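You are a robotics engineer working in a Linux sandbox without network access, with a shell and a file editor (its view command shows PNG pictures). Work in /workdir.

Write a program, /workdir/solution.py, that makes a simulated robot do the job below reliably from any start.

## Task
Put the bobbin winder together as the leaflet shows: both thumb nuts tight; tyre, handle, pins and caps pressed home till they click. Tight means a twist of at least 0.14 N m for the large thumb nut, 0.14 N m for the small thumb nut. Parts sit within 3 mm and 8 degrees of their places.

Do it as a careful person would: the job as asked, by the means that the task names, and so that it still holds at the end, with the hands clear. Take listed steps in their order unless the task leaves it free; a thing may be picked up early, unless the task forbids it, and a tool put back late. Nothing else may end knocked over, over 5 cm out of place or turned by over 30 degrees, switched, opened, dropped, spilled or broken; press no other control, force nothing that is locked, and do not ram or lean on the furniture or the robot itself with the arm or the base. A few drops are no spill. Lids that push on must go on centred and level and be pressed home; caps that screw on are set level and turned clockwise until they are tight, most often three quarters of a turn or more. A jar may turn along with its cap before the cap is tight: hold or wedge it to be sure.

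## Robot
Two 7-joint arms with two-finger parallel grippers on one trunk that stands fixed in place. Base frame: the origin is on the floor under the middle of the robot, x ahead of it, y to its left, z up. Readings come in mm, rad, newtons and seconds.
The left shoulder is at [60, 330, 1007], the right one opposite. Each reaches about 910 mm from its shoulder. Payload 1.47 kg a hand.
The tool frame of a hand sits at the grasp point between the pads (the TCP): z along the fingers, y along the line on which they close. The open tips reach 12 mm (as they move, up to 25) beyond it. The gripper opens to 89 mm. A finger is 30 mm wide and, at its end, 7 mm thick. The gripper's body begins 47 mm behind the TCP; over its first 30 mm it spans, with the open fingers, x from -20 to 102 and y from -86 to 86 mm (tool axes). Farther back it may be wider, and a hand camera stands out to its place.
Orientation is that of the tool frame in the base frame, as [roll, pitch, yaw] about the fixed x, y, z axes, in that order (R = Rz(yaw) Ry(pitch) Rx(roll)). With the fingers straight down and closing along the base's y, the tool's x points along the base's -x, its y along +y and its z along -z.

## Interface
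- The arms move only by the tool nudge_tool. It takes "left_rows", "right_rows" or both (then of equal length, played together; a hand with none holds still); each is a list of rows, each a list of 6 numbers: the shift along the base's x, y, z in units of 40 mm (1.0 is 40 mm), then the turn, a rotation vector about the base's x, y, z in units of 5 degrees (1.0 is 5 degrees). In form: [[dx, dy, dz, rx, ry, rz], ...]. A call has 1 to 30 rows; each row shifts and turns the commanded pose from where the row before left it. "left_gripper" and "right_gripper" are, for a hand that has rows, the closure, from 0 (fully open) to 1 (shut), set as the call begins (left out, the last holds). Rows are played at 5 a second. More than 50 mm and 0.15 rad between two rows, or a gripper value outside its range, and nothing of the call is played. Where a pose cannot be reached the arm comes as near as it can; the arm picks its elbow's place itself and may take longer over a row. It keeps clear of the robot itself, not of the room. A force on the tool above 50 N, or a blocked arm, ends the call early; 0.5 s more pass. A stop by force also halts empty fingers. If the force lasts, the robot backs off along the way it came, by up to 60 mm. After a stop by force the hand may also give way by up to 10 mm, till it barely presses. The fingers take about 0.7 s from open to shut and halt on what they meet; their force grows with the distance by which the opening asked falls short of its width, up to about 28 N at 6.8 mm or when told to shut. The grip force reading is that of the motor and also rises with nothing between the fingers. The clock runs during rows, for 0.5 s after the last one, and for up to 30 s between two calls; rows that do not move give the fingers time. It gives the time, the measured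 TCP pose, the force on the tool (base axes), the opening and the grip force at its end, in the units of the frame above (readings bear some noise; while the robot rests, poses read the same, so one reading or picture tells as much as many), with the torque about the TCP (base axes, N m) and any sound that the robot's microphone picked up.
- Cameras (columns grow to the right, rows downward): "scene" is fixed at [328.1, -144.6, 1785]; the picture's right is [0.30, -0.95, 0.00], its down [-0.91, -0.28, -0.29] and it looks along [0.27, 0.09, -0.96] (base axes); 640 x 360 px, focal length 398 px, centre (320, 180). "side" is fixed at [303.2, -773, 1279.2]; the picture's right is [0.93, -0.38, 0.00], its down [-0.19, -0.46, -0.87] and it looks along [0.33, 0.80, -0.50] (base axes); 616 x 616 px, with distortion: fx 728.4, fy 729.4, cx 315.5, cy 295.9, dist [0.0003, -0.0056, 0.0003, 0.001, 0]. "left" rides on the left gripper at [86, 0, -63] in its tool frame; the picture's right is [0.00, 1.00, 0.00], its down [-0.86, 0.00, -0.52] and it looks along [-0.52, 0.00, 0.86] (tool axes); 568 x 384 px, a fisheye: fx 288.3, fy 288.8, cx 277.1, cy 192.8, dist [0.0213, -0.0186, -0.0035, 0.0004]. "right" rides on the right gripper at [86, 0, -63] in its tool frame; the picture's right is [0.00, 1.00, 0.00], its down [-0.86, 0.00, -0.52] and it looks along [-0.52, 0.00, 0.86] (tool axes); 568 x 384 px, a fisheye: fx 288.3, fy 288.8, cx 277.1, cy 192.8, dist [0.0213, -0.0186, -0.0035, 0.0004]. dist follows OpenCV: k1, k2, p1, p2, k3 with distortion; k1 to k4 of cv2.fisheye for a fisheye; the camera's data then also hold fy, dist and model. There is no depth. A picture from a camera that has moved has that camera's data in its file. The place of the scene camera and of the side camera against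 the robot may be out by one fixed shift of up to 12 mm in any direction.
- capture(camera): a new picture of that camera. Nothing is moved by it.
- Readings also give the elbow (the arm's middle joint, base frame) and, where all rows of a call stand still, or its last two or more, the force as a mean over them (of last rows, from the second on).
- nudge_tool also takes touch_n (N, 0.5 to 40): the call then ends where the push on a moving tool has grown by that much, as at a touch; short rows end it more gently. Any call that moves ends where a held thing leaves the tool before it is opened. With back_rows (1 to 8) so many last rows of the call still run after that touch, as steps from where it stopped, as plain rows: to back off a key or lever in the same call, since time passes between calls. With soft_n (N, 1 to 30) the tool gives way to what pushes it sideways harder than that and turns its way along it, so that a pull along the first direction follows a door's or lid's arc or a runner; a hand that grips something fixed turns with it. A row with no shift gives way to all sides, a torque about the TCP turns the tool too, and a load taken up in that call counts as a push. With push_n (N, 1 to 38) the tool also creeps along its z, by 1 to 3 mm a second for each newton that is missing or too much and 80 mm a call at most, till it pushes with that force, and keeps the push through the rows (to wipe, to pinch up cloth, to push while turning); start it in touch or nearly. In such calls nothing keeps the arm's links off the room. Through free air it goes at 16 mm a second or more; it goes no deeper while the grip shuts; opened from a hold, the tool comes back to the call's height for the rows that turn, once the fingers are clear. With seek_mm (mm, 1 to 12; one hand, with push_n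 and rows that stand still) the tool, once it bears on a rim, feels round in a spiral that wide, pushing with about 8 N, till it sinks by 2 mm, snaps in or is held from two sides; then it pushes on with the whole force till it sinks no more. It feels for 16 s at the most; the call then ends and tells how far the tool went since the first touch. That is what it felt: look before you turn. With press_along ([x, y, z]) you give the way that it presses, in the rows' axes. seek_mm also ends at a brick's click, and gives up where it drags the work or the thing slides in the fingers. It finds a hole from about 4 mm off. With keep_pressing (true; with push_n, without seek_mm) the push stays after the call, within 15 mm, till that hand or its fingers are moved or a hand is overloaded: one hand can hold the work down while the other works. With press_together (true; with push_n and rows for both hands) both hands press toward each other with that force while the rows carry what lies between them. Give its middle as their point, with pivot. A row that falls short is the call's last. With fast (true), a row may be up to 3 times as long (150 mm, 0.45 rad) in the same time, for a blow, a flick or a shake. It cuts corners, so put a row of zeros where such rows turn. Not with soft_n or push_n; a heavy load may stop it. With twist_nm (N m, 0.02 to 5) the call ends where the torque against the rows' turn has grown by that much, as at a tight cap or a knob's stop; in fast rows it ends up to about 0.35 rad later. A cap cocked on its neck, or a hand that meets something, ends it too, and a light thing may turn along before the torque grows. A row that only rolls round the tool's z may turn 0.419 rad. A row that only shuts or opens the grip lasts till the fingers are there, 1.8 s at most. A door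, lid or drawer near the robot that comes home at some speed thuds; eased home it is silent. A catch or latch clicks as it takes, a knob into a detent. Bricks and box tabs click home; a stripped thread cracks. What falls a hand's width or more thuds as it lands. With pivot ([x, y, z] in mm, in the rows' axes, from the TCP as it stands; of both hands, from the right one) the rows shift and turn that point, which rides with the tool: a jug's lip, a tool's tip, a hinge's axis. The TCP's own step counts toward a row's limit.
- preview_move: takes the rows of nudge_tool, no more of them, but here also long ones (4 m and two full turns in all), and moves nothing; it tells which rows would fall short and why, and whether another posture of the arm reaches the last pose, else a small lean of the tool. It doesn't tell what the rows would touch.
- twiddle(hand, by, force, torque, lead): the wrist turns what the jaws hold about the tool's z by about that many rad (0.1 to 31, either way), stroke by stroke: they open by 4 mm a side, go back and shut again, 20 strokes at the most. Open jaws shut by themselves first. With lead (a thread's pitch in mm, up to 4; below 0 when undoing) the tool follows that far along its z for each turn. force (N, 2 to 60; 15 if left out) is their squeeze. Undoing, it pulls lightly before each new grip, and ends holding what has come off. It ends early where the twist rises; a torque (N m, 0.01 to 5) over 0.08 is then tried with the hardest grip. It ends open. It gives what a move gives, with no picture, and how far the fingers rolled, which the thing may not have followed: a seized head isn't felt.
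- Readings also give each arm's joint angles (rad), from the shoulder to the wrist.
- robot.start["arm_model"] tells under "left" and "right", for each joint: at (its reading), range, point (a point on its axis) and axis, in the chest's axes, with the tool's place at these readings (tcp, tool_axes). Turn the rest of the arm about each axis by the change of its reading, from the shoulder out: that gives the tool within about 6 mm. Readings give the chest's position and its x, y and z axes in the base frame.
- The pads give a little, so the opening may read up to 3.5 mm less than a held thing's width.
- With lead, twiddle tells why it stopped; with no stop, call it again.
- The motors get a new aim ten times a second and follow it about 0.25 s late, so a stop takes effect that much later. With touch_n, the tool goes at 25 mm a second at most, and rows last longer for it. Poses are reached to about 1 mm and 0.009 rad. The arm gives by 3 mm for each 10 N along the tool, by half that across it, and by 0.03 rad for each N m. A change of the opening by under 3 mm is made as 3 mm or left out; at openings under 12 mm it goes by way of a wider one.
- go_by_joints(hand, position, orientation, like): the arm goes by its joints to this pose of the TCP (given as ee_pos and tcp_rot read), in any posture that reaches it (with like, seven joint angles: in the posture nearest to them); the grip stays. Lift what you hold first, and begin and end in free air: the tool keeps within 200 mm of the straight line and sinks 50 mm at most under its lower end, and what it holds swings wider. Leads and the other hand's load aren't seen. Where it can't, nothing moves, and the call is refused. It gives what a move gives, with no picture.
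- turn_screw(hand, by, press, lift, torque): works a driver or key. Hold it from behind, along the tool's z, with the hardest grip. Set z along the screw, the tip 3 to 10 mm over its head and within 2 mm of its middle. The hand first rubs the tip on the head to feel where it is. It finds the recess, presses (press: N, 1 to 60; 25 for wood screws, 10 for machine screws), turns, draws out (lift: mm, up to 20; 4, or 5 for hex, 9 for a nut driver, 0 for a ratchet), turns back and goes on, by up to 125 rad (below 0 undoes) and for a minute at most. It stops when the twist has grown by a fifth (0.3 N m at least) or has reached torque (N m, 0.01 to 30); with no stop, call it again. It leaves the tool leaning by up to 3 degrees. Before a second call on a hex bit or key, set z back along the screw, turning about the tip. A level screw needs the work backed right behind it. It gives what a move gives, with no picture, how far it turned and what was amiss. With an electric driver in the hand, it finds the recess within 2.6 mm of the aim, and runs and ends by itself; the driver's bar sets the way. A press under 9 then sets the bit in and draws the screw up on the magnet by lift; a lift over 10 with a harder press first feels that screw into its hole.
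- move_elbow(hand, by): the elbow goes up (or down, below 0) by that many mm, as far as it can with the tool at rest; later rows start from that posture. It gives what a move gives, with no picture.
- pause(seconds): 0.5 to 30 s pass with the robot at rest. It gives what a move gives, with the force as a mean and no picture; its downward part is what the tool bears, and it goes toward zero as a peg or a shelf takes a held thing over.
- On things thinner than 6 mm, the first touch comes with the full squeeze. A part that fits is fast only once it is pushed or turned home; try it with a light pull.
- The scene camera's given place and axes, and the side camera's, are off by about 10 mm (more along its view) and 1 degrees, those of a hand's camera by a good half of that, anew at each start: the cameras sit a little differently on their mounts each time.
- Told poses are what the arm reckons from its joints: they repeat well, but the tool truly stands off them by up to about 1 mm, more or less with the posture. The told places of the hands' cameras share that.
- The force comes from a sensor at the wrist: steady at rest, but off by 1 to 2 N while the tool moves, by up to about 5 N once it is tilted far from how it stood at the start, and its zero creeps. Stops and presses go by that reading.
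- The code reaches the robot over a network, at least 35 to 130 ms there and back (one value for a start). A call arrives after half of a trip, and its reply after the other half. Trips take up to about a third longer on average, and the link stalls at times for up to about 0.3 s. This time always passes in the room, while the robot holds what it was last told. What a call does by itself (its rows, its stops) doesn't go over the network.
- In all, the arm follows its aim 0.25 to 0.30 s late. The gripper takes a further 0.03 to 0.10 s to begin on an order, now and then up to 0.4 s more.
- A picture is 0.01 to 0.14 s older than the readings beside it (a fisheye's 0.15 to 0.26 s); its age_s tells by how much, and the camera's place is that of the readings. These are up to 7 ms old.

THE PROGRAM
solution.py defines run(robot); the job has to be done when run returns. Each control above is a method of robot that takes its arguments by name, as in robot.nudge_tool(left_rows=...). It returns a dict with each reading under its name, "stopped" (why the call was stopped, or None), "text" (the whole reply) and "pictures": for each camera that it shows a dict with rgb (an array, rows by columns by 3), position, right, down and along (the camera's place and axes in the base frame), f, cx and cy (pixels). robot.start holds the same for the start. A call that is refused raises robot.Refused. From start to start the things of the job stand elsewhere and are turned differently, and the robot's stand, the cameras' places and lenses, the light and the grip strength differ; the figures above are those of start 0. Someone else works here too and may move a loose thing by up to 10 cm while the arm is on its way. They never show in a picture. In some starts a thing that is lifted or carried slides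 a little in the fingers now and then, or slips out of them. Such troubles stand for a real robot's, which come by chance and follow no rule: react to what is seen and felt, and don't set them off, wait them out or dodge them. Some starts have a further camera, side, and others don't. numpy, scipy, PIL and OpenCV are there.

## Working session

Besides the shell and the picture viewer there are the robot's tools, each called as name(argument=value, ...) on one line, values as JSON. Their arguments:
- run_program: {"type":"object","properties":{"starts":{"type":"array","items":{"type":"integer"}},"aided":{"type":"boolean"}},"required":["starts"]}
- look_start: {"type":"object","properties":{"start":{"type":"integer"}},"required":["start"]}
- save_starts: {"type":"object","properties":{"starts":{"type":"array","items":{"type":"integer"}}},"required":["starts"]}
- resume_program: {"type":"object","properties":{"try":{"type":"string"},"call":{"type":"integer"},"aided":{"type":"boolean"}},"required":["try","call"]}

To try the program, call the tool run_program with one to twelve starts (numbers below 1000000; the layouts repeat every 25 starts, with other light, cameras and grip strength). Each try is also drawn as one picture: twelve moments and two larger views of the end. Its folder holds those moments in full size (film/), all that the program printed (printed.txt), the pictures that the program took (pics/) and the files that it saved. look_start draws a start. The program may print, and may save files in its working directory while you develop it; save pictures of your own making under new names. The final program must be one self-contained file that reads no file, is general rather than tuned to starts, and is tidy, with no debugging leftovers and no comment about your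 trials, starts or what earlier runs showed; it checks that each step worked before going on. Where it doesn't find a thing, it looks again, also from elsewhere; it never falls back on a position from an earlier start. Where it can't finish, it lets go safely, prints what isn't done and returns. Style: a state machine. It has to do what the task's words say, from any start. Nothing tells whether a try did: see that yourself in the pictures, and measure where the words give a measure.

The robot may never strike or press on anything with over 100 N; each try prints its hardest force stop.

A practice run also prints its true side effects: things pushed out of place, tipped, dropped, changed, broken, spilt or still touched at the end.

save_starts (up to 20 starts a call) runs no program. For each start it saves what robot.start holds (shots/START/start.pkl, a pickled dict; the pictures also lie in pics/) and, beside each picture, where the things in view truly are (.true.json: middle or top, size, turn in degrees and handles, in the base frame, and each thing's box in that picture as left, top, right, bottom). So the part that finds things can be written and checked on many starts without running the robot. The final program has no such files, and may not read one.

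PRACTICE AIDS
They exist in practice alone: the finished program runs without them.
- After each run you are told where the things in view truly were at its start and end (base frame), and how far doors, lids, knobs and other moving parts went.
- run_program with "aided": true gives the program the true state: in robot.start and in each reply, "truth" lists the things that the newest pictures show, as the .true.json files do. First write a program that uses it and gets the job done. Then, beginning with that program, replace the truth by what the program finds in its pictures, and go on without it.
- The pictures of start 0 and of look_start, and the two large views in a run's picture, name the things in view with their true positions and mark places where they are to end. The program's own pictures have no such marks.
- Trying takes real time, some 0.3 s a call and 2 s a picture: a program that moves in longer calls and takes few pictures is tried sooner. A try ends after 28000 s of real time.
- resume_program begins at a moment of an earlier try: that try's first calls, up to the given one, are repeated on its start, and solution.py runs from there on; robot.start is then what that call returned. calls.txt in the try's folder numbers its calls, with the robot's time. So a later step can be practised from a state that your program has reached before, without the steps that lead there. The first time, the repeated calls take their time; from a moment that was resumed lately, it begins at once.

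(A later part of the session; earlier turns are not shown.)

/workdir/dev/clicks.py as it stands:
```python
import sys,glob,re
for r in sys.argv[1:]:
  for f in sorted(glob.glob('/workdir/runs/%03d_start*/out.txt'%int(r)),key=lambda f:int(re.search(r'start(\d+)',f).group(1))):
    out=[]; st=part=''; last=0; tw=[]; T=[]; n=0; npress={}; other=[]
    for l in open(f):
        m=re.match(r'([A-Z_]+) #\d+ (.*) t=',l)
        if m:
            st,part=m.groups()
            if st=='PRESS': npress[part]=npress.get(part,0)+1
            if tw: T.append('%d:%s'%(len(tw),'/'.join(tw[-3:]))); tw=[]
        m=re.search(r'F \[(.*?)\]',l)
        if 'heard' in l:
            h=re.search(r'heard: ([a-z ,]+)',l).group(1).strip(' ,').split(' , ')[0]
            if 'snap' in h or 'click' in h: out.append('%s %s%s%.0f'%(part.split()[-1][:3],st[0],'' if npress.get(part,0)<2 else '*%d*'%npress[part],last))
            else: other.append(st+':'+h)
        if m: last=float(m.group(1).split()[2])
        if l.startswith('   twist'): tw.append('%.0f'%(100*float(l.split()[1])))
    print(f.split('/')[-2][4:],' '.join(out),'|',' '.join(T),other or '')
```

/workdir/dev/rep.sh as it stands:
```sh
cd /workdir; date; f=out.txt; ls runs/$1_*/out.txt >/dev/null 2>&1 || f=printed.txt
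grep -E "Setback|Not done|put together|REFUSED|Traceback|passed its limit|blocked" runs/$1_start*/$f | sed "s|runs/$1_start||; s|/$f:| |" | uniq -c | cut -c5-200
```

run_program(starts=[87,88,89,90,91,92,93,94,95,96,97,98])

```text
start 87: the program ran to its end; ended at 2074 s after 1499 calls; force stops 0; side effects: none; picture: runs/057_start87/film.png
truly, at the start (base frame, mm): brass spacer middle [612.0, -349.0, 745.0], turned 123.0 degrees; brass spacer middle [522.0, -122.0, 745.0], turned -19.0 degrees; bobbin spindle middle [530.0, 31.0, 761.0], turned 166.0 degrees; brass bobbin middle [534.0, -249.0, 746.0], turned -135.0 degrees; drive wheel middle [762.0, -235.0, 761.0], turned -90.0 degrees; tension disc middle [602.0, 280.0, 758.0], turned -90.0 degrees; tension disc middle [602.0, 340.0, 758.0], turned -90.0 degrees; tension spring middle [632.0, 99.0, 746.0], turned -52.0 degrees; felt pad middle [677.0, 295.0, 758.0], turned -90.0 degrees; cotton spool middle [772.0, 365.0, 769.0], turned -90.0 degrees; rubber tyre middle [671.0, -292.0, 752.0], turned 17.0 degrees; bobbin cap middle [672.0, -160.0, 755.0], turned -90.0 degrees; large thumb nut middle [869.0, -210.0, 747.0], turned 53.0 degrees; crank handle middle [732.0, -56.0, 754.0], turned 136.0 degrees; small thumb nut middle [650.0, 539.0, 746.0], turned -40.0 degrees; spool pin middle [526.0, 284.0, 748.0], turned -164.0 degrees
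truly, at the end (base frame, mm): brass spacer middle [737.0, 91.0, 761.0], turned 136.0 degrees; brass spacer middle [737.0, 30.0, 761.0], turned 8.0 degrees; bobbin spindle middle [736.0, 91.0, 787.0], turned -178.0 degrees; brass bobbin middle [737.0, 91.0, 793.0], turned -104.0 degrees; drive wheel middle [737.0, 31.0, 779.0], turned -89.0 degrees; tension disc middle [705.0, 148.0, 773.0], turned -7.0 degrees; tension disc middle [705.0, 148.0, 768.0], turned -21.0 degrees; tension spring middle [704.0, 149.0, 782.0], turned -109.0 degrees; felt pad middle [766.0, 182.0, 780.0], turned -124.0 degrees; cotton spool middle [766.0, 183.0, 803.0], turned -98.0 degrees; rubber tyre middle [736.0, 91.0, 773.0], turned 33.0 degrees; bobbin cap middle [736.0, 91.0, 808.0], turned -69.0 degrees; large thumb nut middle [737.0, 30.0, 798.0], turned 82.0 degrees; crank handle middle [737.0, -2.0, 796.0], turned -4.0 degrees; small thumb nut middle [705.0, 148.0, 794.0], turned 2.0 degrees; spool pin middle [766.0, 182.0, 795.0], turned 90.0 degrees

start 88: the program ran to its end; ended at 2055 s after 1498 calls; force stops 0; side effects: none; picture: runs/057_start88/film.png
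truly, at the start (base frame, mm): brass spacer middle [627.0, 17.0, 745.0], turned -110.0 degrees; brass spacer middle [516.0, -281.0, 745.0], turned -26.0 degrees; bobbin spindle middle [845.0, -24.0, 761.0], turned 13.0 degrees; brass bobbin middle [578.0, -401.0, 746.0], turned -142.0 degrees; drive wheel middle [686.0, -434.0, 753.0], turned 145.0 degrees; tension disc middle [602.0, 230.0, 758.0], turned -90.0 degrees; tension disc middle [602.0, 290.0, 758.0], turned -90.0 degrees; tension spring middle [637.0, 119.0, 746.0], turned 46.0 degrees; felt pad middle [677.0, 245.0, 758.0], turned -90.0 degrees; cotton spool middle [772.0, 315.0, 769.0], turned -90.0 degrees; rubber tyre middle [560.0, -197.0, 750.0], turned 70.0 degrees; bobbin cap middle [672.0, -210.0, 755.0], turned -90.0 degrees; large thumb nut middle [525.0, 34.0, 747.0], turned 109.0 degrees; crank handle middle [716.0, -178.0, 757.0], turned 28.0 degrees; small thumb nut middle [577.0, 119.0, 746.0], turned -32.0 degrees; spool pin middle [714.0, 484.0, 748.0], turned 35.0 degrees
truly, at the end (base frame, mm): brass spacer middle [736.0, -20.0, 761.0], turned -120.0 degrees; brass spacer middle [736.0, 41.0, 761.0], turned 12.0 degrees; bobbin spindle middle [736.0, 41.0, 787.0], turned 17.0 degrees; brass bobbin middle [736.0, 41.0, 793.0], turned -105.0 degrees; drive wheel middle [736.0, -19.0, 779.0], turned -89.0 degrees; tension disc middle [704.0, 98.0, 773.0], turned 24.0 degrees; tension disc middle [704.0, 98.0, 768.0], turned -8.0 degrees; tension spring middle [704.0, 97.0, 782.0], turned 39.0 degrees; felt pad middle [766.0, 132.0, 780.0], turned -97.0 degrees; cotton spool middle [766.0, 132.0, 803.0], turned -113.0 degrees; rubber tyre middle [736.0, 41.0, 773.0], turned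 -170.0 degrees; bobbin cap middle [736.0, 41.0, 808.0], turned -105.0 degrees; large thumb nut middle [736.0, -20.0, 797.0], turned 94.0 degrees; crank handle middle [737.0, -52.0, 796.0], turned -100.0 degrees; small thumb nut middle [704.0, 98.0, 794.0], turned -80.0 degrees; spool pin middle [766.0, 132.0, 795.0], turned 90.0 degrees

start 89: the program ran to its end; ended at 2327 s after 1647 calls; force stops 0; side effects: none; picture: runs/057_start89/film.png
truly, at the start (base frame, mm): brass spacer middle [908.0, -211.0, 745.0], turned -179.0 degrees; brass spacer middle [544.0, -145.0, 745.0], turned 66.0 degrees; bobbin spindle middle [632.0, 26.0, 761.0], turned 62.0 degrees; brass bobbin middle [734.0, -73.0, 754.0], turned 124.0 degrees; drive wheel middle [668.0, -333.0, 758.0], turned -152.0 degrees; tension disc middle [602.0, 280.0, 758.0], turned -90.0 degrees; tension disc middle [602.0, 340.0, 758.0], turned -90.0 degrees; tension spring middle [584.0, 169.0, 746.0], turned -78.0 degrees; felt pad middle [677.0, 295.0, 758.0], turned -90.0 degrees; cotton spool middle [772.0, 365.0, 769.0], turned -90.0 degrees; rubber tyre middle [800.0, -72.0, 752.0], turned 134.0 degrees; bobbin cap middle [672.0, -160.0, 755.0], turned -90.0 degrees; large thumb nut middle [535.0, -216.0, 747.0], turned 129.0 degrees; crank handle middle [613.0, -200.0, 757.0], turned 103.0 degrees; small thumb nut middle [633.0, 194.0, 746.0], turned 7.0 degrees; spool pin middle [778.0, 249.0, 751.0], turned -36.0 degrees
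truly, at the end (base frame, mm): brass spacer middle [737.0, 90.0, 761.0], turned -170.0 degrees; brass spacer middle [736.0, 30.0, 761.0], turned 51.0 degrees; bobbin spindle middle [736.0, 90.0, 787.0], turned 63.0 degrees; brass bobbin middle [736.0, 90.0, 793.0], turned 132.0 degrees; drive wheel middle [736.0, 30.0, 779.0], turned -89.0 degrees; tension disc middle [705.0, 148.0, 773.0], turned -174.0 degrees; tension disc middle [705.0, 148.0, 768.0], turned -68.0 degrees; tension spring middle [705.0, 148.0, 782.0], turned -152.0 degrees; felt pad middle [767.0, 182.0, 780.0], turned -105.0 degrees; cotton spool middle [767.0, 182.0, 803.0], turned -128.0 degrees; rubber tyre middle [736.0, 90.0, 773.0], turned 141.0 degrees; bobbin cap middle [736.0, 90.0, 808.0], turned -105.0 degrees; large thumb nut middle [736.0, 30.0, 798.0], turned 161.0 degrees; crank handle middle [737.0, -3.0, 796.0], turned -173.0 degrees; small thumb nut middle [705.0, 148.0, 794.0], turned -51.0 degrees; spool pin middle [767.0, 182.0, 795.0], turned 180.0 degrees

start 90: the program ran to its end; ended at 2309 s after 1585 calls; force stops 0; side effects: none; picture: runs/057_start90/film.png
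truly, at the start (base frame, mm): brass spacer middle [530.0, 205.0, 745.0], turned 25.0 degrees; brass spacer middle [747.0, -253.0, 753.0], turned -6.0 degrees; bobbin spindle middle [572.0, 178.0, 761.0], turned 177.0 degrees; brass bobbin middle [643.0, -106.0, 754.0], turned -171.0 degrees; drive wheel middle [584.0, 12.0, 753.0], turned 85.0 degrees; tension disc middle [602.0, 280.0, 758.0], turned -90.0 degrees; tension disc middle [602.0, 340.0, 758.0], turned -90.0 degrees; tension spring middle [713.0, 249.0, 754.0], turned -43.0 degrees; felt pad middle [677.0, 295.0, 758.0], turned -90.0 degrees; cotton spool middle [772.0, 365.0, 769.0], turned -90.0 degrees; rubber tyre middle [791.0, -76.0, 752.0], turned -47.0 degrees; bobbin cap middle [669.0, -158.0, 755.0], turned -86.0 degrees; large thumb nut middle [807.0, -358.0, 747.0], turned 102.0 degrees; crank handle middle [614.0, 87.0, 748.0], turned 82.0 degrees; small thumb nut middle [714.0, 512.0, 746.0], turned -127.0 degrees; spool pin middle [787.0, 306.0, 756.0], turned 165.0 degrees
truly, at the end (base frame, mm): brass spacer middle [737.0, 30.0, 761.0], turned 16.0 degrees; brass spacer middle [736.0, 91.0, 761.0], turned 1.0 degrees; bobbin spindle middle [736.0, 91.0, 787.0], turned 160.0 degrees; brass bobbin middle [736.0, 91.0, 793.0], turned 151.0 degrees; drive wheel middle [737.0, 30.0, 779.0], turned -92.0 degrees; tension disc middle [704.0, 148.0, 773.0], turned 159.0 degrees; tension disc middle [705.0, 148.0, 768.0], turned -83.0 degrees; tension spring middle [705.0, 148.0, 782.0], turned -6.0 degrees; felt pad middle [762.0, 194.0, 780.0], turned -92.0 degrees; cotton spool middle [766.0, 182.0, 803.0], turned -97.0 degrees; rubber tyre middle [736.0, 91.0, 773.0], turned -57.0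 degrees; bobbin cap middle [736.0, 91.0, 808.0], turned -109.0 degrees; large thumb nut middle [736.0, 30.0, 797.0], turned 139.0 degrees; crank handle middle [735.0, -3.0, 796.0], turned -93.0 degrees; small thumb nut middle [704.0, 148.0, 794.0], turned 155.0 degrees; spool pin middle [766.0, 182.0, 795.0], turned 169.0 degrees

start 91: the program ran to its end; ended at 2115 s after 1544 calls; force stops 0; side effects: none; picture: runs/057_start91/film.png
truly, at the start (base frame, mm): brass spacer middle [736.0, -351.0, 745.0], turned -5.0 degrees; brass spacer middle [522.0, -142.0, 745.0], turned -55.0 degrees; bobbin spindle middle [594.0, -226.0, 769.0], turned 75.0 degrees; brass bobbin middle [554.0, 52.0, 746.0], turned 32.0 degrees; drive wheel middle [898.0, -237.0, 753.0], turned -10.0 degrees; tension disc middle [602.0, 280.0, 758.0], turned -90.0 degrees; tension disc middle [602.0, 340.0, 758.0], turned -90.0 degrees; tension spring middle [526.0, 313.0, 746.0], turned 57.0 degrees; felt pad middle [677.0, 295.0, 758.0], turned -90.0 degrees; cotton spool middle [772.0, 365.0, 769.0], turned -90.0 degrees; rubber tyre middle [615.0, -26.0, 744.0], turned 131.0 degrees; bobbin cap middle [672.0, -160.0, 755.0], turned -90.0 degrees; large thumb nut middle [586.0, -275.0, 755.0], turned -70.0 degrees; crank handle middle [637.0, 76.0, 748.0], turned -85.0 degrees; small thumb nut middle [750.0, 251.0, 754.0], turned -110.0 degrees; spool pin middle [546.0, 459.0, 748.0], turned 172.0 degrees
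truly, at the end (base frame, mm): brass spacer middle [737.0, 31.0, 761.0], turned 25.0 degrees; brass spacer middle [737.0, 90.0, 761.0], turned -20.0 degrees; bobbin spindle middle [736.0, 91.0, 787.0], turned 96.0 degrees; brass bobbin middle [736.0, 91.0, 793.0], turned 34.0 degrees; drive wheel middle [737.0, 31.0, 779.0], turned -89.0 degrees; tension disc middle [705.0, 148.0, 768.0], turned 165.0 degrees; tension disc middle [705.0, 148.0, 773.0], turned -104.0 degrees; tension spring middle [706.0, 148.0, 782.0], turned -9.0 degrees; felt pad middle [766.0, 182.0, 780.0], turned -107.0 degrees; cotton spool middle [766.0, 182.0, 803.0], turned -120.0 degrees; rubber tyre middle [736.0, 91.0, 773.0], turned 121.0 degrees; bobbin cap middle [736.0, 91.0, 808.0], turned 15.0 degrees; large thumb nut middle [737.0, 30.0, 798.0], turned -46.0 degrees; crank handle middle [737.0, -2.0, 796.0], turned -167.0 degrees; small thumb nut middle [705.0, 148.0, 794.0], turned -99.0 degrees; spool pin middle [766.0, 182.0, 795.0], turned 117.0 degrees

start 92: the program ran to its end; ended at 2057 s after 1500 calls; force stops 0; side effects: none; picture: runs/057_start92/film.png
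truly, at the start (base frame, mm): brass spacer middle [634.0, -131.0, 753.0], turned 158.0 degrees; brass spacer middle [854.0, -185.0, 745.0], turned 174.0 degrees; bobbin spindle middle [729.0, -279.0, 769.0], turned -18.0 degrees; brass bobbin middle [528.0, -175.0, 746.0], turned 131.0 degrees; drive wheel middle [702.0, -383.0, 758.0], turned -68.0 degrees; tension disc middle [602.0, 230.0, 758.0], turned -90.0 degrees; tension disc middle [602.0, 290.0, 758.0], turned -90.0 degrees; tension spring middle [528.0, 403.0, 746.0], turned 108.0 degrees; felt pad middle [677.0, 245.0, 758.0], turned -90.0 degrees; cotton spool middle [772.0, 315.0, 769.0], turned -90.0 degrees; rubber tyre middle [600.0, -349.0, 752.0], turned 147.0 degrees; bobbin cap middle [672.0, -210.0, 755.0], turned -90.0 degrees; large thumb nut middle [571.0, 13.0, 747.0], turned -91.0 degrees; crank handle middle [621.0, 85.0, 749.0], turned 129.0 degrees; small thumb nut middle [556.0, 373.0, 750.0], turned -89.0 degrees; spool pin middle [587.0, 447.0, 751.0], turned -59.0 degrees
truly, at the end (base frame, mm): brass spacer middle [737.0, 41.0, 761.0], turned 172.0 degrees; brass spacer middle [737.0, -19.0, 761.0], turned -170.0 degrees; bobbin spindle middle [737.0, 41.0, 787.0], turned 4.0 degrees; brass bobbin middle [737.0, 41.0, 793.0], turned 154.0 degrees; drive wheel middle [737.0, -19.0, 779.0], turned -87.0 degrees; tension disc middle [704.0, 99.0, 773.0], turned 115.0 degrees; tension disc middle [705.0, 98.0, 768.0], turned -15.0 degrees; tension spring middle [705.0, 98.0, 782.0], turned 116.0 degrees; felt pad middle [766.0, 133.0, 780.0], turned -97.0 degrees; cotton spool middle [765.0, 133.0, 804.0], turned -113.0 degrees; rubber tyre middle [737.0, 41.0, 773.0],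 turned 72.0 degrees; bobbin cap middle [737.0, 41.0, 808.0], turned -77.0 degrees; large thumb nut middle [737.0, -20.0, 798.0], turned -93.0 degrees; crank handle middle [738.0, -52.0, 796.0], turned 180.0 degrees; small thumb nut middle [705.0, 98.0, 794.0], turned -110.0 degrees; spool pin middle [766.0, 133.0, 795.0], turned 104.0 degrees

start 93: the program ran to its end; ended at 2146 s after 1493 calls; force stops 0; side effects: none; picture: runs/057_start93/film.png
truly, at the start (base frame, mm): brass spacer middle [638.0, 5.0, 745.0], turned -85.0 degrees; brass spacer middle [836.0, -40.0, 745.0], turned -99.0 degrees; bobbin spindle middle [536.0, -421.0, 761.0], turned 120.0 degrees; brass bobbin middle [586.0, -444.0, 746.0], turned 78.0 degrees; drive wheel middle [725.0, -385.0, 761.0], turned 51.0 degrees; tension disc middle [602.0, 180.0, 758.0], turned -90.0 degrees; tension disc middle [602.0, 240.0, 758.0], turned -90.0 degrees; tension spring middle [697.0, 448.0, 746.0], turned 6.0 degrees; felt pad middle [677.0, 195.0, 758.0], turned -90.0 degrees; cotton spool middle [772.0, 265.0, 769.0], turned -90.0 degrees; rubber tyre middle [514.0, -339.0, 744.0], turned 15.0 degrees; bobbin cap middle [672.0, -260.0, 755.0], turned -90.0 degrees; large thumb nut middle [534.0, -273.0, 747.0], turned -8.0 degrees; crank handle middle [556.0, -128.0, 748.0], turned 130.0 degrees; small thumb nut middle [586.0, -1.0, 746.0], turned -175.0 degrees; spool pin middle [532.0, 298.0, 748.0], turned 138.0 degrees
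truly, at the end (base frame, mm): brass spacer middle [737.0, -70.0, 761.0], turned -94.0 degrees; brass spacer middle [736.0, -9.0, 761.0], turned -124.0 degrees; bobbin spindle middle [736.0, -9.0, 787.0], turned 166.0 degrees; brass bobbin middle [737.0, -9.0, 793.0], turned 124.0 degrees; drive wheel middle [736.0, -69.0, 779.0], turned -93.0 degrees; tension disc middle [704.0, 48.0, 768.0], turned -98.0 degrees; tension disc middle [705.0, 48.0, 773.0], turned -120.0 degrees; tension spring middle [705.0, 48.0, 782.0], turned -24.0 degrees; felt pad middle [767.0, 82.0, 780.0], turned -96.0 degrees; cotton spool middle [766.0, 82.0, 803.0], turned -112.0 degrees; rubber tyre middle [736.0, -9.0, 773.0], turned 32.0 degrees; bobbin cap middle [736.0, -9.0, 808.0], turned -90.0 degrees; large thumb nut middle [736.0, -70.0, 797.0], turned 9.0 degrees; crank handle middle [735.0, -102.0, 796.0], turned -151.0 degrees; small thumb nut middle [705.0, 48.0, 794.0], turned -174.0 degrees; spool pin middle [766.0, 83.0, 795.0], turned 91.0 degrees

start 94: the program ran to its end; ended at 2143 s after 1504 calls; force stops 1, the hardest at 50 N; side effects: none; picture: runs/057_start94/film.png
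truly, at the start (base frame, mm): brass spacer middle [635.0, 85.0, 745.0], turned -103.0 degrees; brass spacer middle [586.0, -53.0, 745.0], turned -169.0 degrees; bobbin spindle middle [590.0, 41.0, 761.0], turned 151.0 degrees; brass bobbin middle [621.0, -124.0, 746.0], turned -108.0 degrees; drive wheel middle [718.0, -392.0, 761.0], turned 43.0 degrees; tension disc middle [597.0, 187.0, 758.0], turned -91.0 degrees; tension disc middle [597.0, 247.0, 758.0], turned -91.0 degrees; tension spring middle [831.0, 78.0, 746.0], turned -21.0 degrees; felt pad middle [672.0, 201.0, 758.0], turned -91.0 degrees; cotton spool middle [768.0, 270.0, 769.0], turned -91.0 degrees; rubber tyre middle [618.0, -391.0, 752.0], turned 104.0 degrees; bobbin cap middle [672.0, -260.0, 755.0], turned -90.0 degrees; large thumb nut middle [537.0, -79.0, 747.0], turned -52.0 degrees; crank handle middle [586.0, -302.0, 757.0], turned 163.0 degrees; small thumb nut middle [520.0, 107.0, 746.0], turned -166.0 degrees; spool pin middle [689.0, 370.0, 756.0], turned -171.0 degrees
truly, at the end (base frame, mm): brass spacer middle [737.0, -70.0, 761.0], turned -123.0 degrees; brass spacer middle [737.0, -9.0, 761.0], turned 176.0 degrees; bobbin spindle middle [737.0, -9.0, 787.0], turned 141.0 degrees; brass bobbin middle [738.0, -9.0, 793.0], turned -100.0 degrees; drive wheel middle [737.0, -69.0, 779.0], turned -90.0 degrees; tension disc middle [705.0, 49.0, 768.0], turned -150.0 degrees; tension disc middle [705.0, 48.0, 773.0], turned 3.0 degrees; tension spring middle [705.0, 47.0, 782.0], turned -28.0 degrees; felt pad middle [767.0, 82.0, 780.0], turned -97.0 degrees; cotton spool middle [766.0, 82.0, 803.0], turned -113.0 degrees; rubber tyre middle [737.0, -9.0, 773.0],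 turned 110.0 degrees; bobbin cap middle [737.0, -9.0, 808.0], turned 49.0 degrees; large thumb nut middle [737.0, -70.0, 798.0], turned -53.0 degrees; crank handle middle [737.0, -102.0, 796.0], turned 60.0 degrees; small thumb nut middle [705.0, 48.0, 794.0], turned -177.0 degrees; spool pin middle [767.0, 82.0, 795.0], turned 120.0 degrees

start 95: the program ran to its end; ended at 2519 s after 1873 calls; force stops 0; side effects: none; picture: runs/057_start95/film.png
truly, at the start (base frame, mm): brass spacer middle [601.0, -75.0, 745.0], turned -67.0 degrees; brass spacer middle [633.0, 16.0, 745.0], turned -153.0 degrees; bobbin spindle middle [570.0, -459.0, 761.0], turned 60.0 degrees; brass bobbin middle [598.0, -411.0, 754.0], turned -105.0 degrees; drive wheel middle [768.0, -343.0, 761.0], turned -90.0 degrees; tension disc middle [602.0, 180.0, 758.0], turned -90.0 degrees; tension disc middle [602.0, 240.0, 758.0], turned -90.0 degrees; tension spring middle [536.0, -48.0, 746.0], turned -117.0 degrees; felt pad middle [677.0, 195.0, 758.0], turned -90.0 degrees; cotton spool middle [772.0, 265.0, 769.0], turned -90.0 degrees; rubber tyre middle [755.0, -511.0, 744.0], turned -116.0 degrees; bobbin cap middle [677.0, -269.0, 755.0], turned -90.0 degrees; large thumb nut middle [634.0, -312.0, 755.0], turned 123.0 degrees; crank handle middle [509.0, -330.0, 748.0], turned 169.0 degrees; small thumb nut middle [703.0, 151.0, 754.0], turned 129.0 degrees; spool pin middle [852.0, 240.0, 748.0], turned 148.0 degrees
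truly, at the end (base frame, mm): brass spacer middle [737.0, -9.0, 761.0], turned -75.0 degrees; brass spacer middle [737.0, -69.0, 761.0], turned -166.0 degrees; bobbin spindle middle [737.0, -9.0, 787.0], turned 97.0 degrees; brass bobbin middle [737.0, -9.0, 793.0], turned -167.0 degrees; drive wheel middle [737.0, -69.0, 779.0], turned -90.0 degrees; tension disc middle [705.0, 48.0, 773.0], turned -99.0 degrees; tension disc middle [705.0, 48.0, 768.0], turned -112.0 degrees; tension spring middle [704.0, 48.0, 782.0], turned -96.0 degrees; felt pad middle [766.0, 83.0, 780.0], turned -95.0 degrees; cotton spool middle [766.0, 82.0, 803.0], turned -112.0 degrees; rubber tyre middle [737.0, -9.0, 773.0], turned -84.0 degrees; bobbin cap middle [737.0, -9.0, 808.0], turned -155.0 degrees; large thumb nut middle [737.0, -70.0, 798.0], turned 154.0 degrees; crank handle middle [737.0, -102.0, 796.0], turned -89.0 degrees; small thumb nut middle [705.0, 48.0, 794.0], turned -154.0 degrees; spool pin middle [767.0, 83.0, 795.0], turned 90.0 degrees

start 96: the program ran to its end; ended at 2249 s after 1651 calls; force stops 0; side effects: none; picture: runs/057_start96/film.png
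truly, at the start (base frame, mm): brass spacer middle [648.0, -29.0, 745.0], turned 114.0 degrees; brass spacer middle [623.0, -108.0, 753.0], turned -75.0 degrees; bobbin spindle middle [565.0, -10.0, 761.0], turned -18.0 degrees; brass bobbin middle [807.0, -332.0, 746.0], turned -83.0 degrees; drive wheel middle [864.0, -201.0, 757.0], turned 140.0 degrees; tension disc middle [615.0, 265.0, 758.0], turned -83.0 degrees; tension disc middle [607.0, 325.0, 758.0], turned -83.0 degrees; tension spring middle [632.0, 16.0, 746.0], turned -143.0 degrees; felt pad middle [687.0, 290.0, 758.0], turned -83.0 degrees; cotton spool middle [772.0, 371.0, 769.0], turned -83.0 degrees; rubber tyre middle [721.0, -116.0, 752.0], turned 83.0 degrees; bobbin cap middle [672.0, -160.0, 755.0], turned -90.0 degrees; large thumb nut middle [630.0, -348.0, 747.0], turned 161.0 degrees; crank handle middle [523.0, 115.0, 748.0], turned 68.0 degrees; small thumb nut middle [607.0, 104.0, 746.0], turned -168.0 degrees; spool pin middle [707.0, 239.0, 751.0], turned -44.0 degrees
truly, at the end (base frame, mm): brass spacer middle [737.0, 90.0, 761.0], turned 116.0 degrees; brass spacer middle [737.0, 30.0, 761.0], turned -54.0 degrees; bobbin spindle middle [737.0, 91.0, 787.0], turned -3.0 degrees; brass bobbin middle [737.0, 91.0, 793.0], turned -54.0 degrees; drive wheel middle [737.0, 31.0, 779.0], turned -88.0 degrees; tension disc middle [704.0, 148.0, 773.0], turned -16.0 degrees; tension disc middle [705.0, 148.0, 768.0], turned -59.0 degrees; tension spring middle [706.0, 148.0, 782.0], turned -68.0 degrees; felt pad middle [758.0, 178.0, 780.0], turned -97.0 degrees; cotton spool middle [766.0, 182.0, 803.0], turned -97.0 degrees; rubber tyre middle [737.0, 91.0, 773.0],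 turned 103.0 degrees; bobbin cap middle [737.0, 91.0, 808.0], turned -136.0 degrees; large thumb nut middle [737.0, 30.0, 797.0], turned -169.0 degrees; crank handle middle [738.0, -2.0, 796.0], turned 180.0 degrees; small thumb nut middle [705.0, 148.0, 794.0], turned 171.0 degrees; spool pin middle [766.0, 182.0, 795.0], turned 135.0 degrees

start 97: the program ran to its end; ended at 2320 s after 1654 calls; force stops 0; side effects: none; picture: runs/057_start97/film.png
truly, at the start (base frame, mm): brass spacer middle [487.0, -329.0, 745.0], turned -117.0 degrees; brass spacer middle [587.0, -132.0, 745.0], turned 148.0 degrees; bobbin spindle middle [537.0, -139.0, 761.0], turned -155.0 degrees; brass bobbin middle [469.0, -475.0, 746.0], turned 156.0 degrees; drive wheel middle [678.0, -490.0, 757.0], turned 156.0 degrees; tension disc middle [552.0, 130.0, 758.0], turned -90.0 degrees; tension disc middle [552.0, 190.0, 758.0], turned -90.0 degrees; tension spring middle [574.0, -18.0, 746.0], turned 147.0 degrees; felt pad middle [627.0, 145.0, 758.0], turned -90.0 degrees; cotton spool middle [722.0, 215.0, 769.0], turned -90.0 degrees; rubber tyre middle [549.0, -490.0, 744.0], turned 175.0 degrees; bobbin cap middle [622.0, -310.0, 755.0], turned -90.0 degrees; large thumb nut middle [695.0, -207.0, 751.0], turned 163.0 degrees; crank handle middle [464.0, -268.0, 748.0], turned -155.0 degrees; small thumb nut middle [813.0, 225.0, 746.0], turned -12.0 degrees; spool pin middle [587.0, 373.0, 748.0], turned 173.0 degrees
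truly, at the end (base frame, mm): brass spacer middle [687.0, -119.0, 761.0], turned -123.0 degrees; brass spacer middle [687.0, -59.0, 761.0], turned -173.0 degrees; bobbin spindle middle [687.0, -59.0, 787.0], turned -145.0 degrees; brass bobbin middle [686.0, -59.0, 793.0], turned -130.0 degrees; drive wheel middle [687.0, -119.0, 779.0], turned -88.0 degrees; tension disc middle [655.0, -1.0, 773.0], turned 127.0 degrees; tension disc middle [655.0, -2.0, 768.0], turned -6.0 degrees; tension spring middle [656.0, -2.0, 782.0], turned 56.0 degrees; felt pad middle [717.0, 32.0, 780.0], turned -97.0 degrees; cotton spool middle [717.0, 32.0, 803.0], turned -97.0 degrees; rubber tyre middle [687.0, -59.0, 773.0], turned 115.0 degrees; bobbin cap middle [687.0, -59.0, 808.0], turned -98.0 degrees; large thumb nut middle [687.0, -120.0, 798.0], turned -168.0 degrees; crank handle middle [688.0, -152.0, 796.0], turned -90.0 degrees; small thumb nut middle [655.0, -2.0, 794.0], turned -37.0 degrees; spool pin middle [717.0, 33.0, 795.0], turned 120.0 degrees

start 98: the program ran to its end; ended at 2102 s after 1499 calls; force stops 0; side effects: none; picture: runs/057_start98/film.png
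truly, at the start (base frame, mm): brass spacer middle [628.0, -376.0, 745.0], turned -75.0 degrees; brass spacer middle [594.0, -125.0, 753.0], turned 14.0 degrees; bobbin spindle middle [542.0, -239.0, 761.0], turned -40.0 degrees; brass bobbin middle [617.0, 128.0, 746.0], turned 165.0 degrees; drive wheel middle [646.0, -294.0, 761.0], turned 14.0 degrees; tension disc middle [602.0, 280.0, 758.0], turned -90.0 degrees; tension disc middle [602.0, 340.0, 758.0], turned -90.0 degrees; tension spring middle [534.0, 303.0, 746.0], turned -106.0 degrees; felt pad middle [677.0, 295.0, 758.0], turned -90.0 degrees; cotton spool middle [772.0, 365.0, 769.0], turned -90.0 degrees; rubber tyre middle [571.0, 50.0, 744.0], turned -159.0 degrees; bobbin cap middle [672.0, -160.0, 755.0], turned -90.0 degrees; large thumb nut middle [518.0, -41.0, 747.0], turned -104.0 degrees; crank handle middle [832.0, 231.0, 749.0], turned 119.0 degrees; small thumb nut middle [567.0, 204.0, 746.0], turned 165.0 degrees; spool pin middle [531.0, 426.0, 748.0], turned 151.0 degrees
truly, at the end (base frame, mm): brass spacer middle [737.0, 91.0, 761.0], turned -53.0 degrees; brass spacer middle [737.0, 30.0, 761.0], turned 54.0 degrees; bobbin spindle middle [737.0, 90.0, 787.0], turned -19.0 degrees; brass bobbin middle [737.0, 90.0, 793.0], turned 151.0 degrees; drive wheel middle [737.0, 31.0, 779.0], turned -90.0 degrees; tension disc middle [705.0, 148.0, 773.0], turned -159.0 degrees; tension disc middle [705.0, 148.0, 768.0], turned 173.0 degrees; tension spring middle [705.0, 147.0, 782.0], turned -48.0 degrees; felt pad middle [766.0, 182.0, 780.0], turned -105.0 degrees; cotton spool middle [767.0, 182.0, 803.0], turned -97.0 degrees; rubber tyre middle [737.0, 90.0, 773.0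], turned -144.0 degrees; bobbin cap middle [737.0, 90.0, 808.0], turned -158.0 degrees; large thumb nut middle [737.0, 30.0, 798.0], turned -87.0 degrees; crank handle middle [737.0, -2.0, 796.0], turned 164.0 degrees; small thumb nut middle [705.0, 148.0, 794.0], turned 100.0 degrees; spool pin middle [767.0, 182.0, 795.0], turned 128.0 degrees
```

```bash
cd /workdir && sh dev/rep.sh 057; python dev/clicks.py 57
```

```text
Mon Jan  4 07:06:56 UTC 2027
  1 87 The bobbin winder is put together.
  1 88 The bobbin winder is put together.
  1 89 Setback in PICK: the drive wheel slipped out of the fingers
  1 89 The bobbin winder is put together.
  1 90 Not done: the felt pad has slid aside under the spool.
  1 91 Setback in SET_DOWN: the spool pin slipped out of the fingers
  1 91 The bobbin winder is put together.
  1 92 The bobbin winder is put together.
  1 93 The bobbin winder is put together.
  1 94 Setback in VERIFY: the base was not seen where it had been
  1 94     #442 tcp [ 5.3  2.4 49.8] F [-0.4  0.1  1.7] w 22.4  heard: snap stopped in row 2 (right hand): the arm was blocked
  1 94     #1229 tcp [41.3 39.2 75.5] F [-0.3  0.5  1.5] w 0.0  heard: snap stopped in row 2 (left hand): the force on the tool passed its limit at 50 N (the readings are from after the stop)
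  1 94 The bobbin winder is put together.
  1 95 Setback in PICK: the bobbin spindle slipped out of the fingers
  1 95 Setback in PICK: the small thumb nut slipped out of the fingers
  1 95 The bobbin winder is put together.
  1 96 Setback in PLAN: there is no way to grip the spool pin
  1 96 Setback in PICK: the fingers did not get hold of the spool pin
  1 96 Not done: the felt pad has slid aside under the spool.
  1 97 Setback in FIT: the large thumb nut slipped out of the fingers
  1 97 The bobbin winder is put together.
  1 98 The bobbin winder is put together.
start87 tyr F16 han P16 pin F17 gui F10 cap P22 cap F18 | 3:-9/22/18 7:16/22/24 
start88 tyr P25 han P17 pin F13 gui F16 cap F15 cap F23 | 3:-21/19/38 3:-9/20/21 
start89 tyr P26 han F8 pin F12 gui F14 cap F16 cap F22 | 3:-16/26/26 3:-3/24/23 
start90 tyr P21 han P16 pin F19 gui F10 cap F19 cap P25 | 5:18/21/28 5:19/19/25 
start91 tyr F14 han F16 pin F10 gui F14 cap F14 cap P24 | 3:-18/22/21 4:19/21/22 ['SET_DOWN:thud stopped in row']
start92 tyr F20 han F10 pin P6 gui F22 cap F23 cap P24 | 4:19/19/23 7:15/18/29 
start93 tyr P26 han F18 pin F13 gui F17 cap P23 cap F21 | 11:20/19/27 3:-7/22/26 
start94 tyr P27 han F8 pin F16 gui P23 cap F17 cap F13 | 6:17/21/23 5:14/18/25 
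start95 tyr F14 han F7 pin F18 gui F17 cap P23 cap F10 | 3:-11/21/23 13:18/20/21 
start96 tyr P22 han F6 pin F12 gui F10 cap P22 cap F14 | 3:-20/28/33 14:15/23/21 
start97 tyr F16 han F13 pin F16 gui F16 cap F20 cap F21 | 12:19/21/21 11:18/20/24 
start98 tyr F18 han F14 pin P10 gui F18 cap F11 cap F18 | 3:-24/23/21 15:20/19/24 
```

```bash
cd /workdir; for s in 90 96; do echo == $s; awk '/INSPECT.*felt pad/{f=1} /Fitted: felt/{f=0} /INSPECT.*cotton spool/{f=1} /Fitted: cotton/{f=0} f' runs/057_start$s/out.txt | grep -vE "^(PLAN|   carried|   base)" | cut -c1-150; done
```

```text
== 90
INSPECT #1290 felt pad t=1903 cpu=93
   seen felt pad [676.7 295.3 757.8] moved [-0.  -0.3  1.6] tilt 0 hd 3 m 0.59 c 0.65 felt_pad:57
PICK #1303 felt pad t=1918 cpu=94
  carry 0.4 grip 0.2 [l l10 to3 y0 top o42 c0.1] [l l10 to-3 y0 top o42 c0.1]
   hover [ 0.39 -0.34 -0.01] 0.44 26
    #1311 tcp [-61.7 203.9  26.6] F [-1.8  1.6  1. ] w 42.2 {'touch_n': 6} 
    #1312 tcp [-61.4 205.6  19.8] F [-2.2  1.6  1. ] w 42.2 {'touch_n': 4} 
    #1313 tcp [-61.3 205.5  20.1] F [-2.1  1.5  1.3] w 33.8  
FIT #1314 felt pad t=1935 cpu=94
   held [ 0.32 -0.19 -0.45] 1.1 m 0.44 slid [-1.16  0.33 -2.52] 0.2 m 0.52
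    #1322 foot [28.8 92.4 74.2] F [-1.9  0.9  1. ] w 33.8 {'touch_n': 4} 
    #1324 foot [30.4 92.5 27.4] F [-1.9  1.7  0.9] w 33.8 {'touch_n': 6} 
    #1325 foot [30.6 92.3 21.8] F [-3.1  0.   3.7] w 33.8 {'touch_n': 4} 
VERIFY #1327 felt pad t=1955 cpu=95
    #1329 tcp [ 27.   94.1 135.2] F [-2.1  1.2  0.7] w 0.0  
   on post [(-0.1, 1, 0.53, 0.61), (-0.1, 1, 0.53, 0.61)]
   tip [0.37 0.79 0.31] 0.47
INSPECT #1392 cotton spool t=2044 cpu=98
   seen cotton spool [771.9 365.4 769.3] moved [0.1 0.3 0.2] tilt 0 hd 11 m 0.65 c 0.69 cotton_spool:93 spool_cap:5
PICK #1403 cotton spool t=2057 cpu=99
  carry 0.2 grip 0.0 [l l10 to-10 y0 top o36 c0.1] [l l10 to-3 y0 top o36 c0.1]
   hover [ 0.17 -0.13  0.08] 0.54 61
    #1410 tcp [ 33.7 275.3  47.5] F [-1.7  1.3  1. ] w 36.1 {'touch_n': 6} 
    #1411 tcp [ 33.5 275.4  40.2] F [-1.7  1.3  0.8] w 36.1 {'touch_n': 4} 
    #1412 tcp [ 33.6 275.4  40.5] F [-1.8  1.3  1.1] w 27.7  
FIT #1413 cotton spool t=2072 cpu=100
   held [ 0.21 -0.09 -0.13] 0.2 m 0.57 slid [ 0.1  -0.06 -0.32] 0.2 m 0.58
    #1421 foot [30.5 93.1 75.4] F [-1.8  1.   0.7] w 27.7 {'touch_n': 4} 
    #1423 foot [30.1 92.1 32. ] F [-1.9  1.4  0.6] w 27.7 {'touch_n': 6} 
    #1424 foot [30.8 92.3 25.8] F [-2.8  1.7  3.5] w 27.7 {'touch_n': 4} 
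VERIFY #1426 cotton spool t=2093 cpu=100
    #1428 tcp [ 26.8  93.2 135.3] F [-1.7  1.5  0.7] w 0.0  
   on post [(-0.4, 0, 0.62, 0.7), (-0.4, 0, 0.62, 0.7)]
   tip [-0.11  1.04 -0.03] 0.30
   felt [(1.8, 0.15, -12, 0.14), (11.7, 0.4, 8, 0.73)]
== 96
INSPECT #1369 felt pad t=1883 cpu=111
   seen felt pad [686.3 289.6 757.4] moved [ 0.3 -0.2  0.9] tilt 0 hd 61 m 0.47 c 0.67 felt_pad:35
PICK #1380 felt pad t=1896 cpu=112
  carry 0.4 grip 0.3 [l l10 to4 y0 top o42 c0.1] [l l10 to-3 y0 top o42 c0.1]
   hover [-0.01 -0.52 -0.03] 0.48 32
    #1388 tcp [-48.2 199.5  26.7] F [0.7 0.3 0.1] w 42.0 {'touch_n': 6} 
    #1389 tcp [-48.2 198.4  20.7] F [0.6 0.4 0.3] w 42.0 {'touch_n': 4} 
    #1390 tcp [-48.1 198.8  20.7] F [0.6 0.3 0.3] w 33.6  
FIT #1391 felt pad t=1911 cpu=112
   held [-0.13  0.1  -0.41] 1.3 m 0.51 slid [-1.58  0.41 -2.35] 0.3 m 0.56
    #1399 foot [28.5 92.  76. ] F [0.9 1.6 1.7] w 33.6 {'touch_n': 4} 
    #1401 foot [29.1 91.3 28.4] F [0.7 0.4 0.2] w 33.6 {'touch_n': 6} 
    #1402 foot [29.7 91.5 21.8] F [-0.4  0.6  2.9] w 33.6 {'touch_n': 4} 
VERIFY #1404 felt pad t=1931 cpu=113
    #1406 tcp [ 30.5  90.9 135.9] F [0.7 0.2 0. ] w 0.0  
   on post [(-0.3, 1, 0.5, 0.65), (-0.3, 1, 0.5, 0.65)]
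   tip [ 1.76 -0.08 -0.08] 0.44
INSPECT #1469 cotton spool t=2016 cpu=117
   seen cotton spool [771.3 370.7 769.4] moved [-0.1 -0.2  0.4] tilt 0 hd -122 m 0.55 c 0.68 cotton_spool:67
PICK #1482 cotton spool t=2030 cpu=118
  carry 0.2 grip 0.0 [l l10 to-3 y-0 top o36 c0.1] [l l10 to-3 y0 top o36 c0.1]
   hover [ 0.42 -0.18  0.01] 0.54 60
    #1489 tcp [ 33.5 278.7  47.3] F [0.4 0.4 0. ] w 36.1 {'touch_n': 6} 
    #1490 tcp [ 33.1 279.9  41.5] F [0.4 0.3 0.2] w 36.1 {'touch_n': 4} 
    #1491 tcp [ 33.1 279.9  41.5] F [0.5 0.2 0.2] w 27.7  
FIT #1492 cotton spool t=2043 cpu=118
   held [ 0.04 -0.45 -0.57] 0.3 m 0.61 slid [-0.5  -0.32 -1.41] 0.5 m 0.65
    #1500 foot [32.  92.6 74.7] F [-0.2  0.   0.2] w 27.7 {'touch_n': 4} 
    #1502 foot [30.8 92.3 32.8] F [0.6 0.4 0.4] w 27.7 {'touch_n': 6} 
    #1503 foot [30.2 91.8 25.7] F [0.8 0.1 0.9] w 27.7 {'touch_n': 4} stopped in row 10 (left hand): TOUCH
VERIFY #1505 cotton spool t=2063 cpu=119
    #1507 tcp [ 27.4  92.6 134.9] F [0.3 0.3 0.3] w 0.0  
   on post [(-0.3, 1, 0.54, 0.7), (-0.3, 1, 0.54, 0.7)]
   tip [ 0.51  0.02 -0.01] 0.29
   felt [(1.0, 0.1, -17, 0.32), (9.5, 0.55, 19, 0.66)]
```

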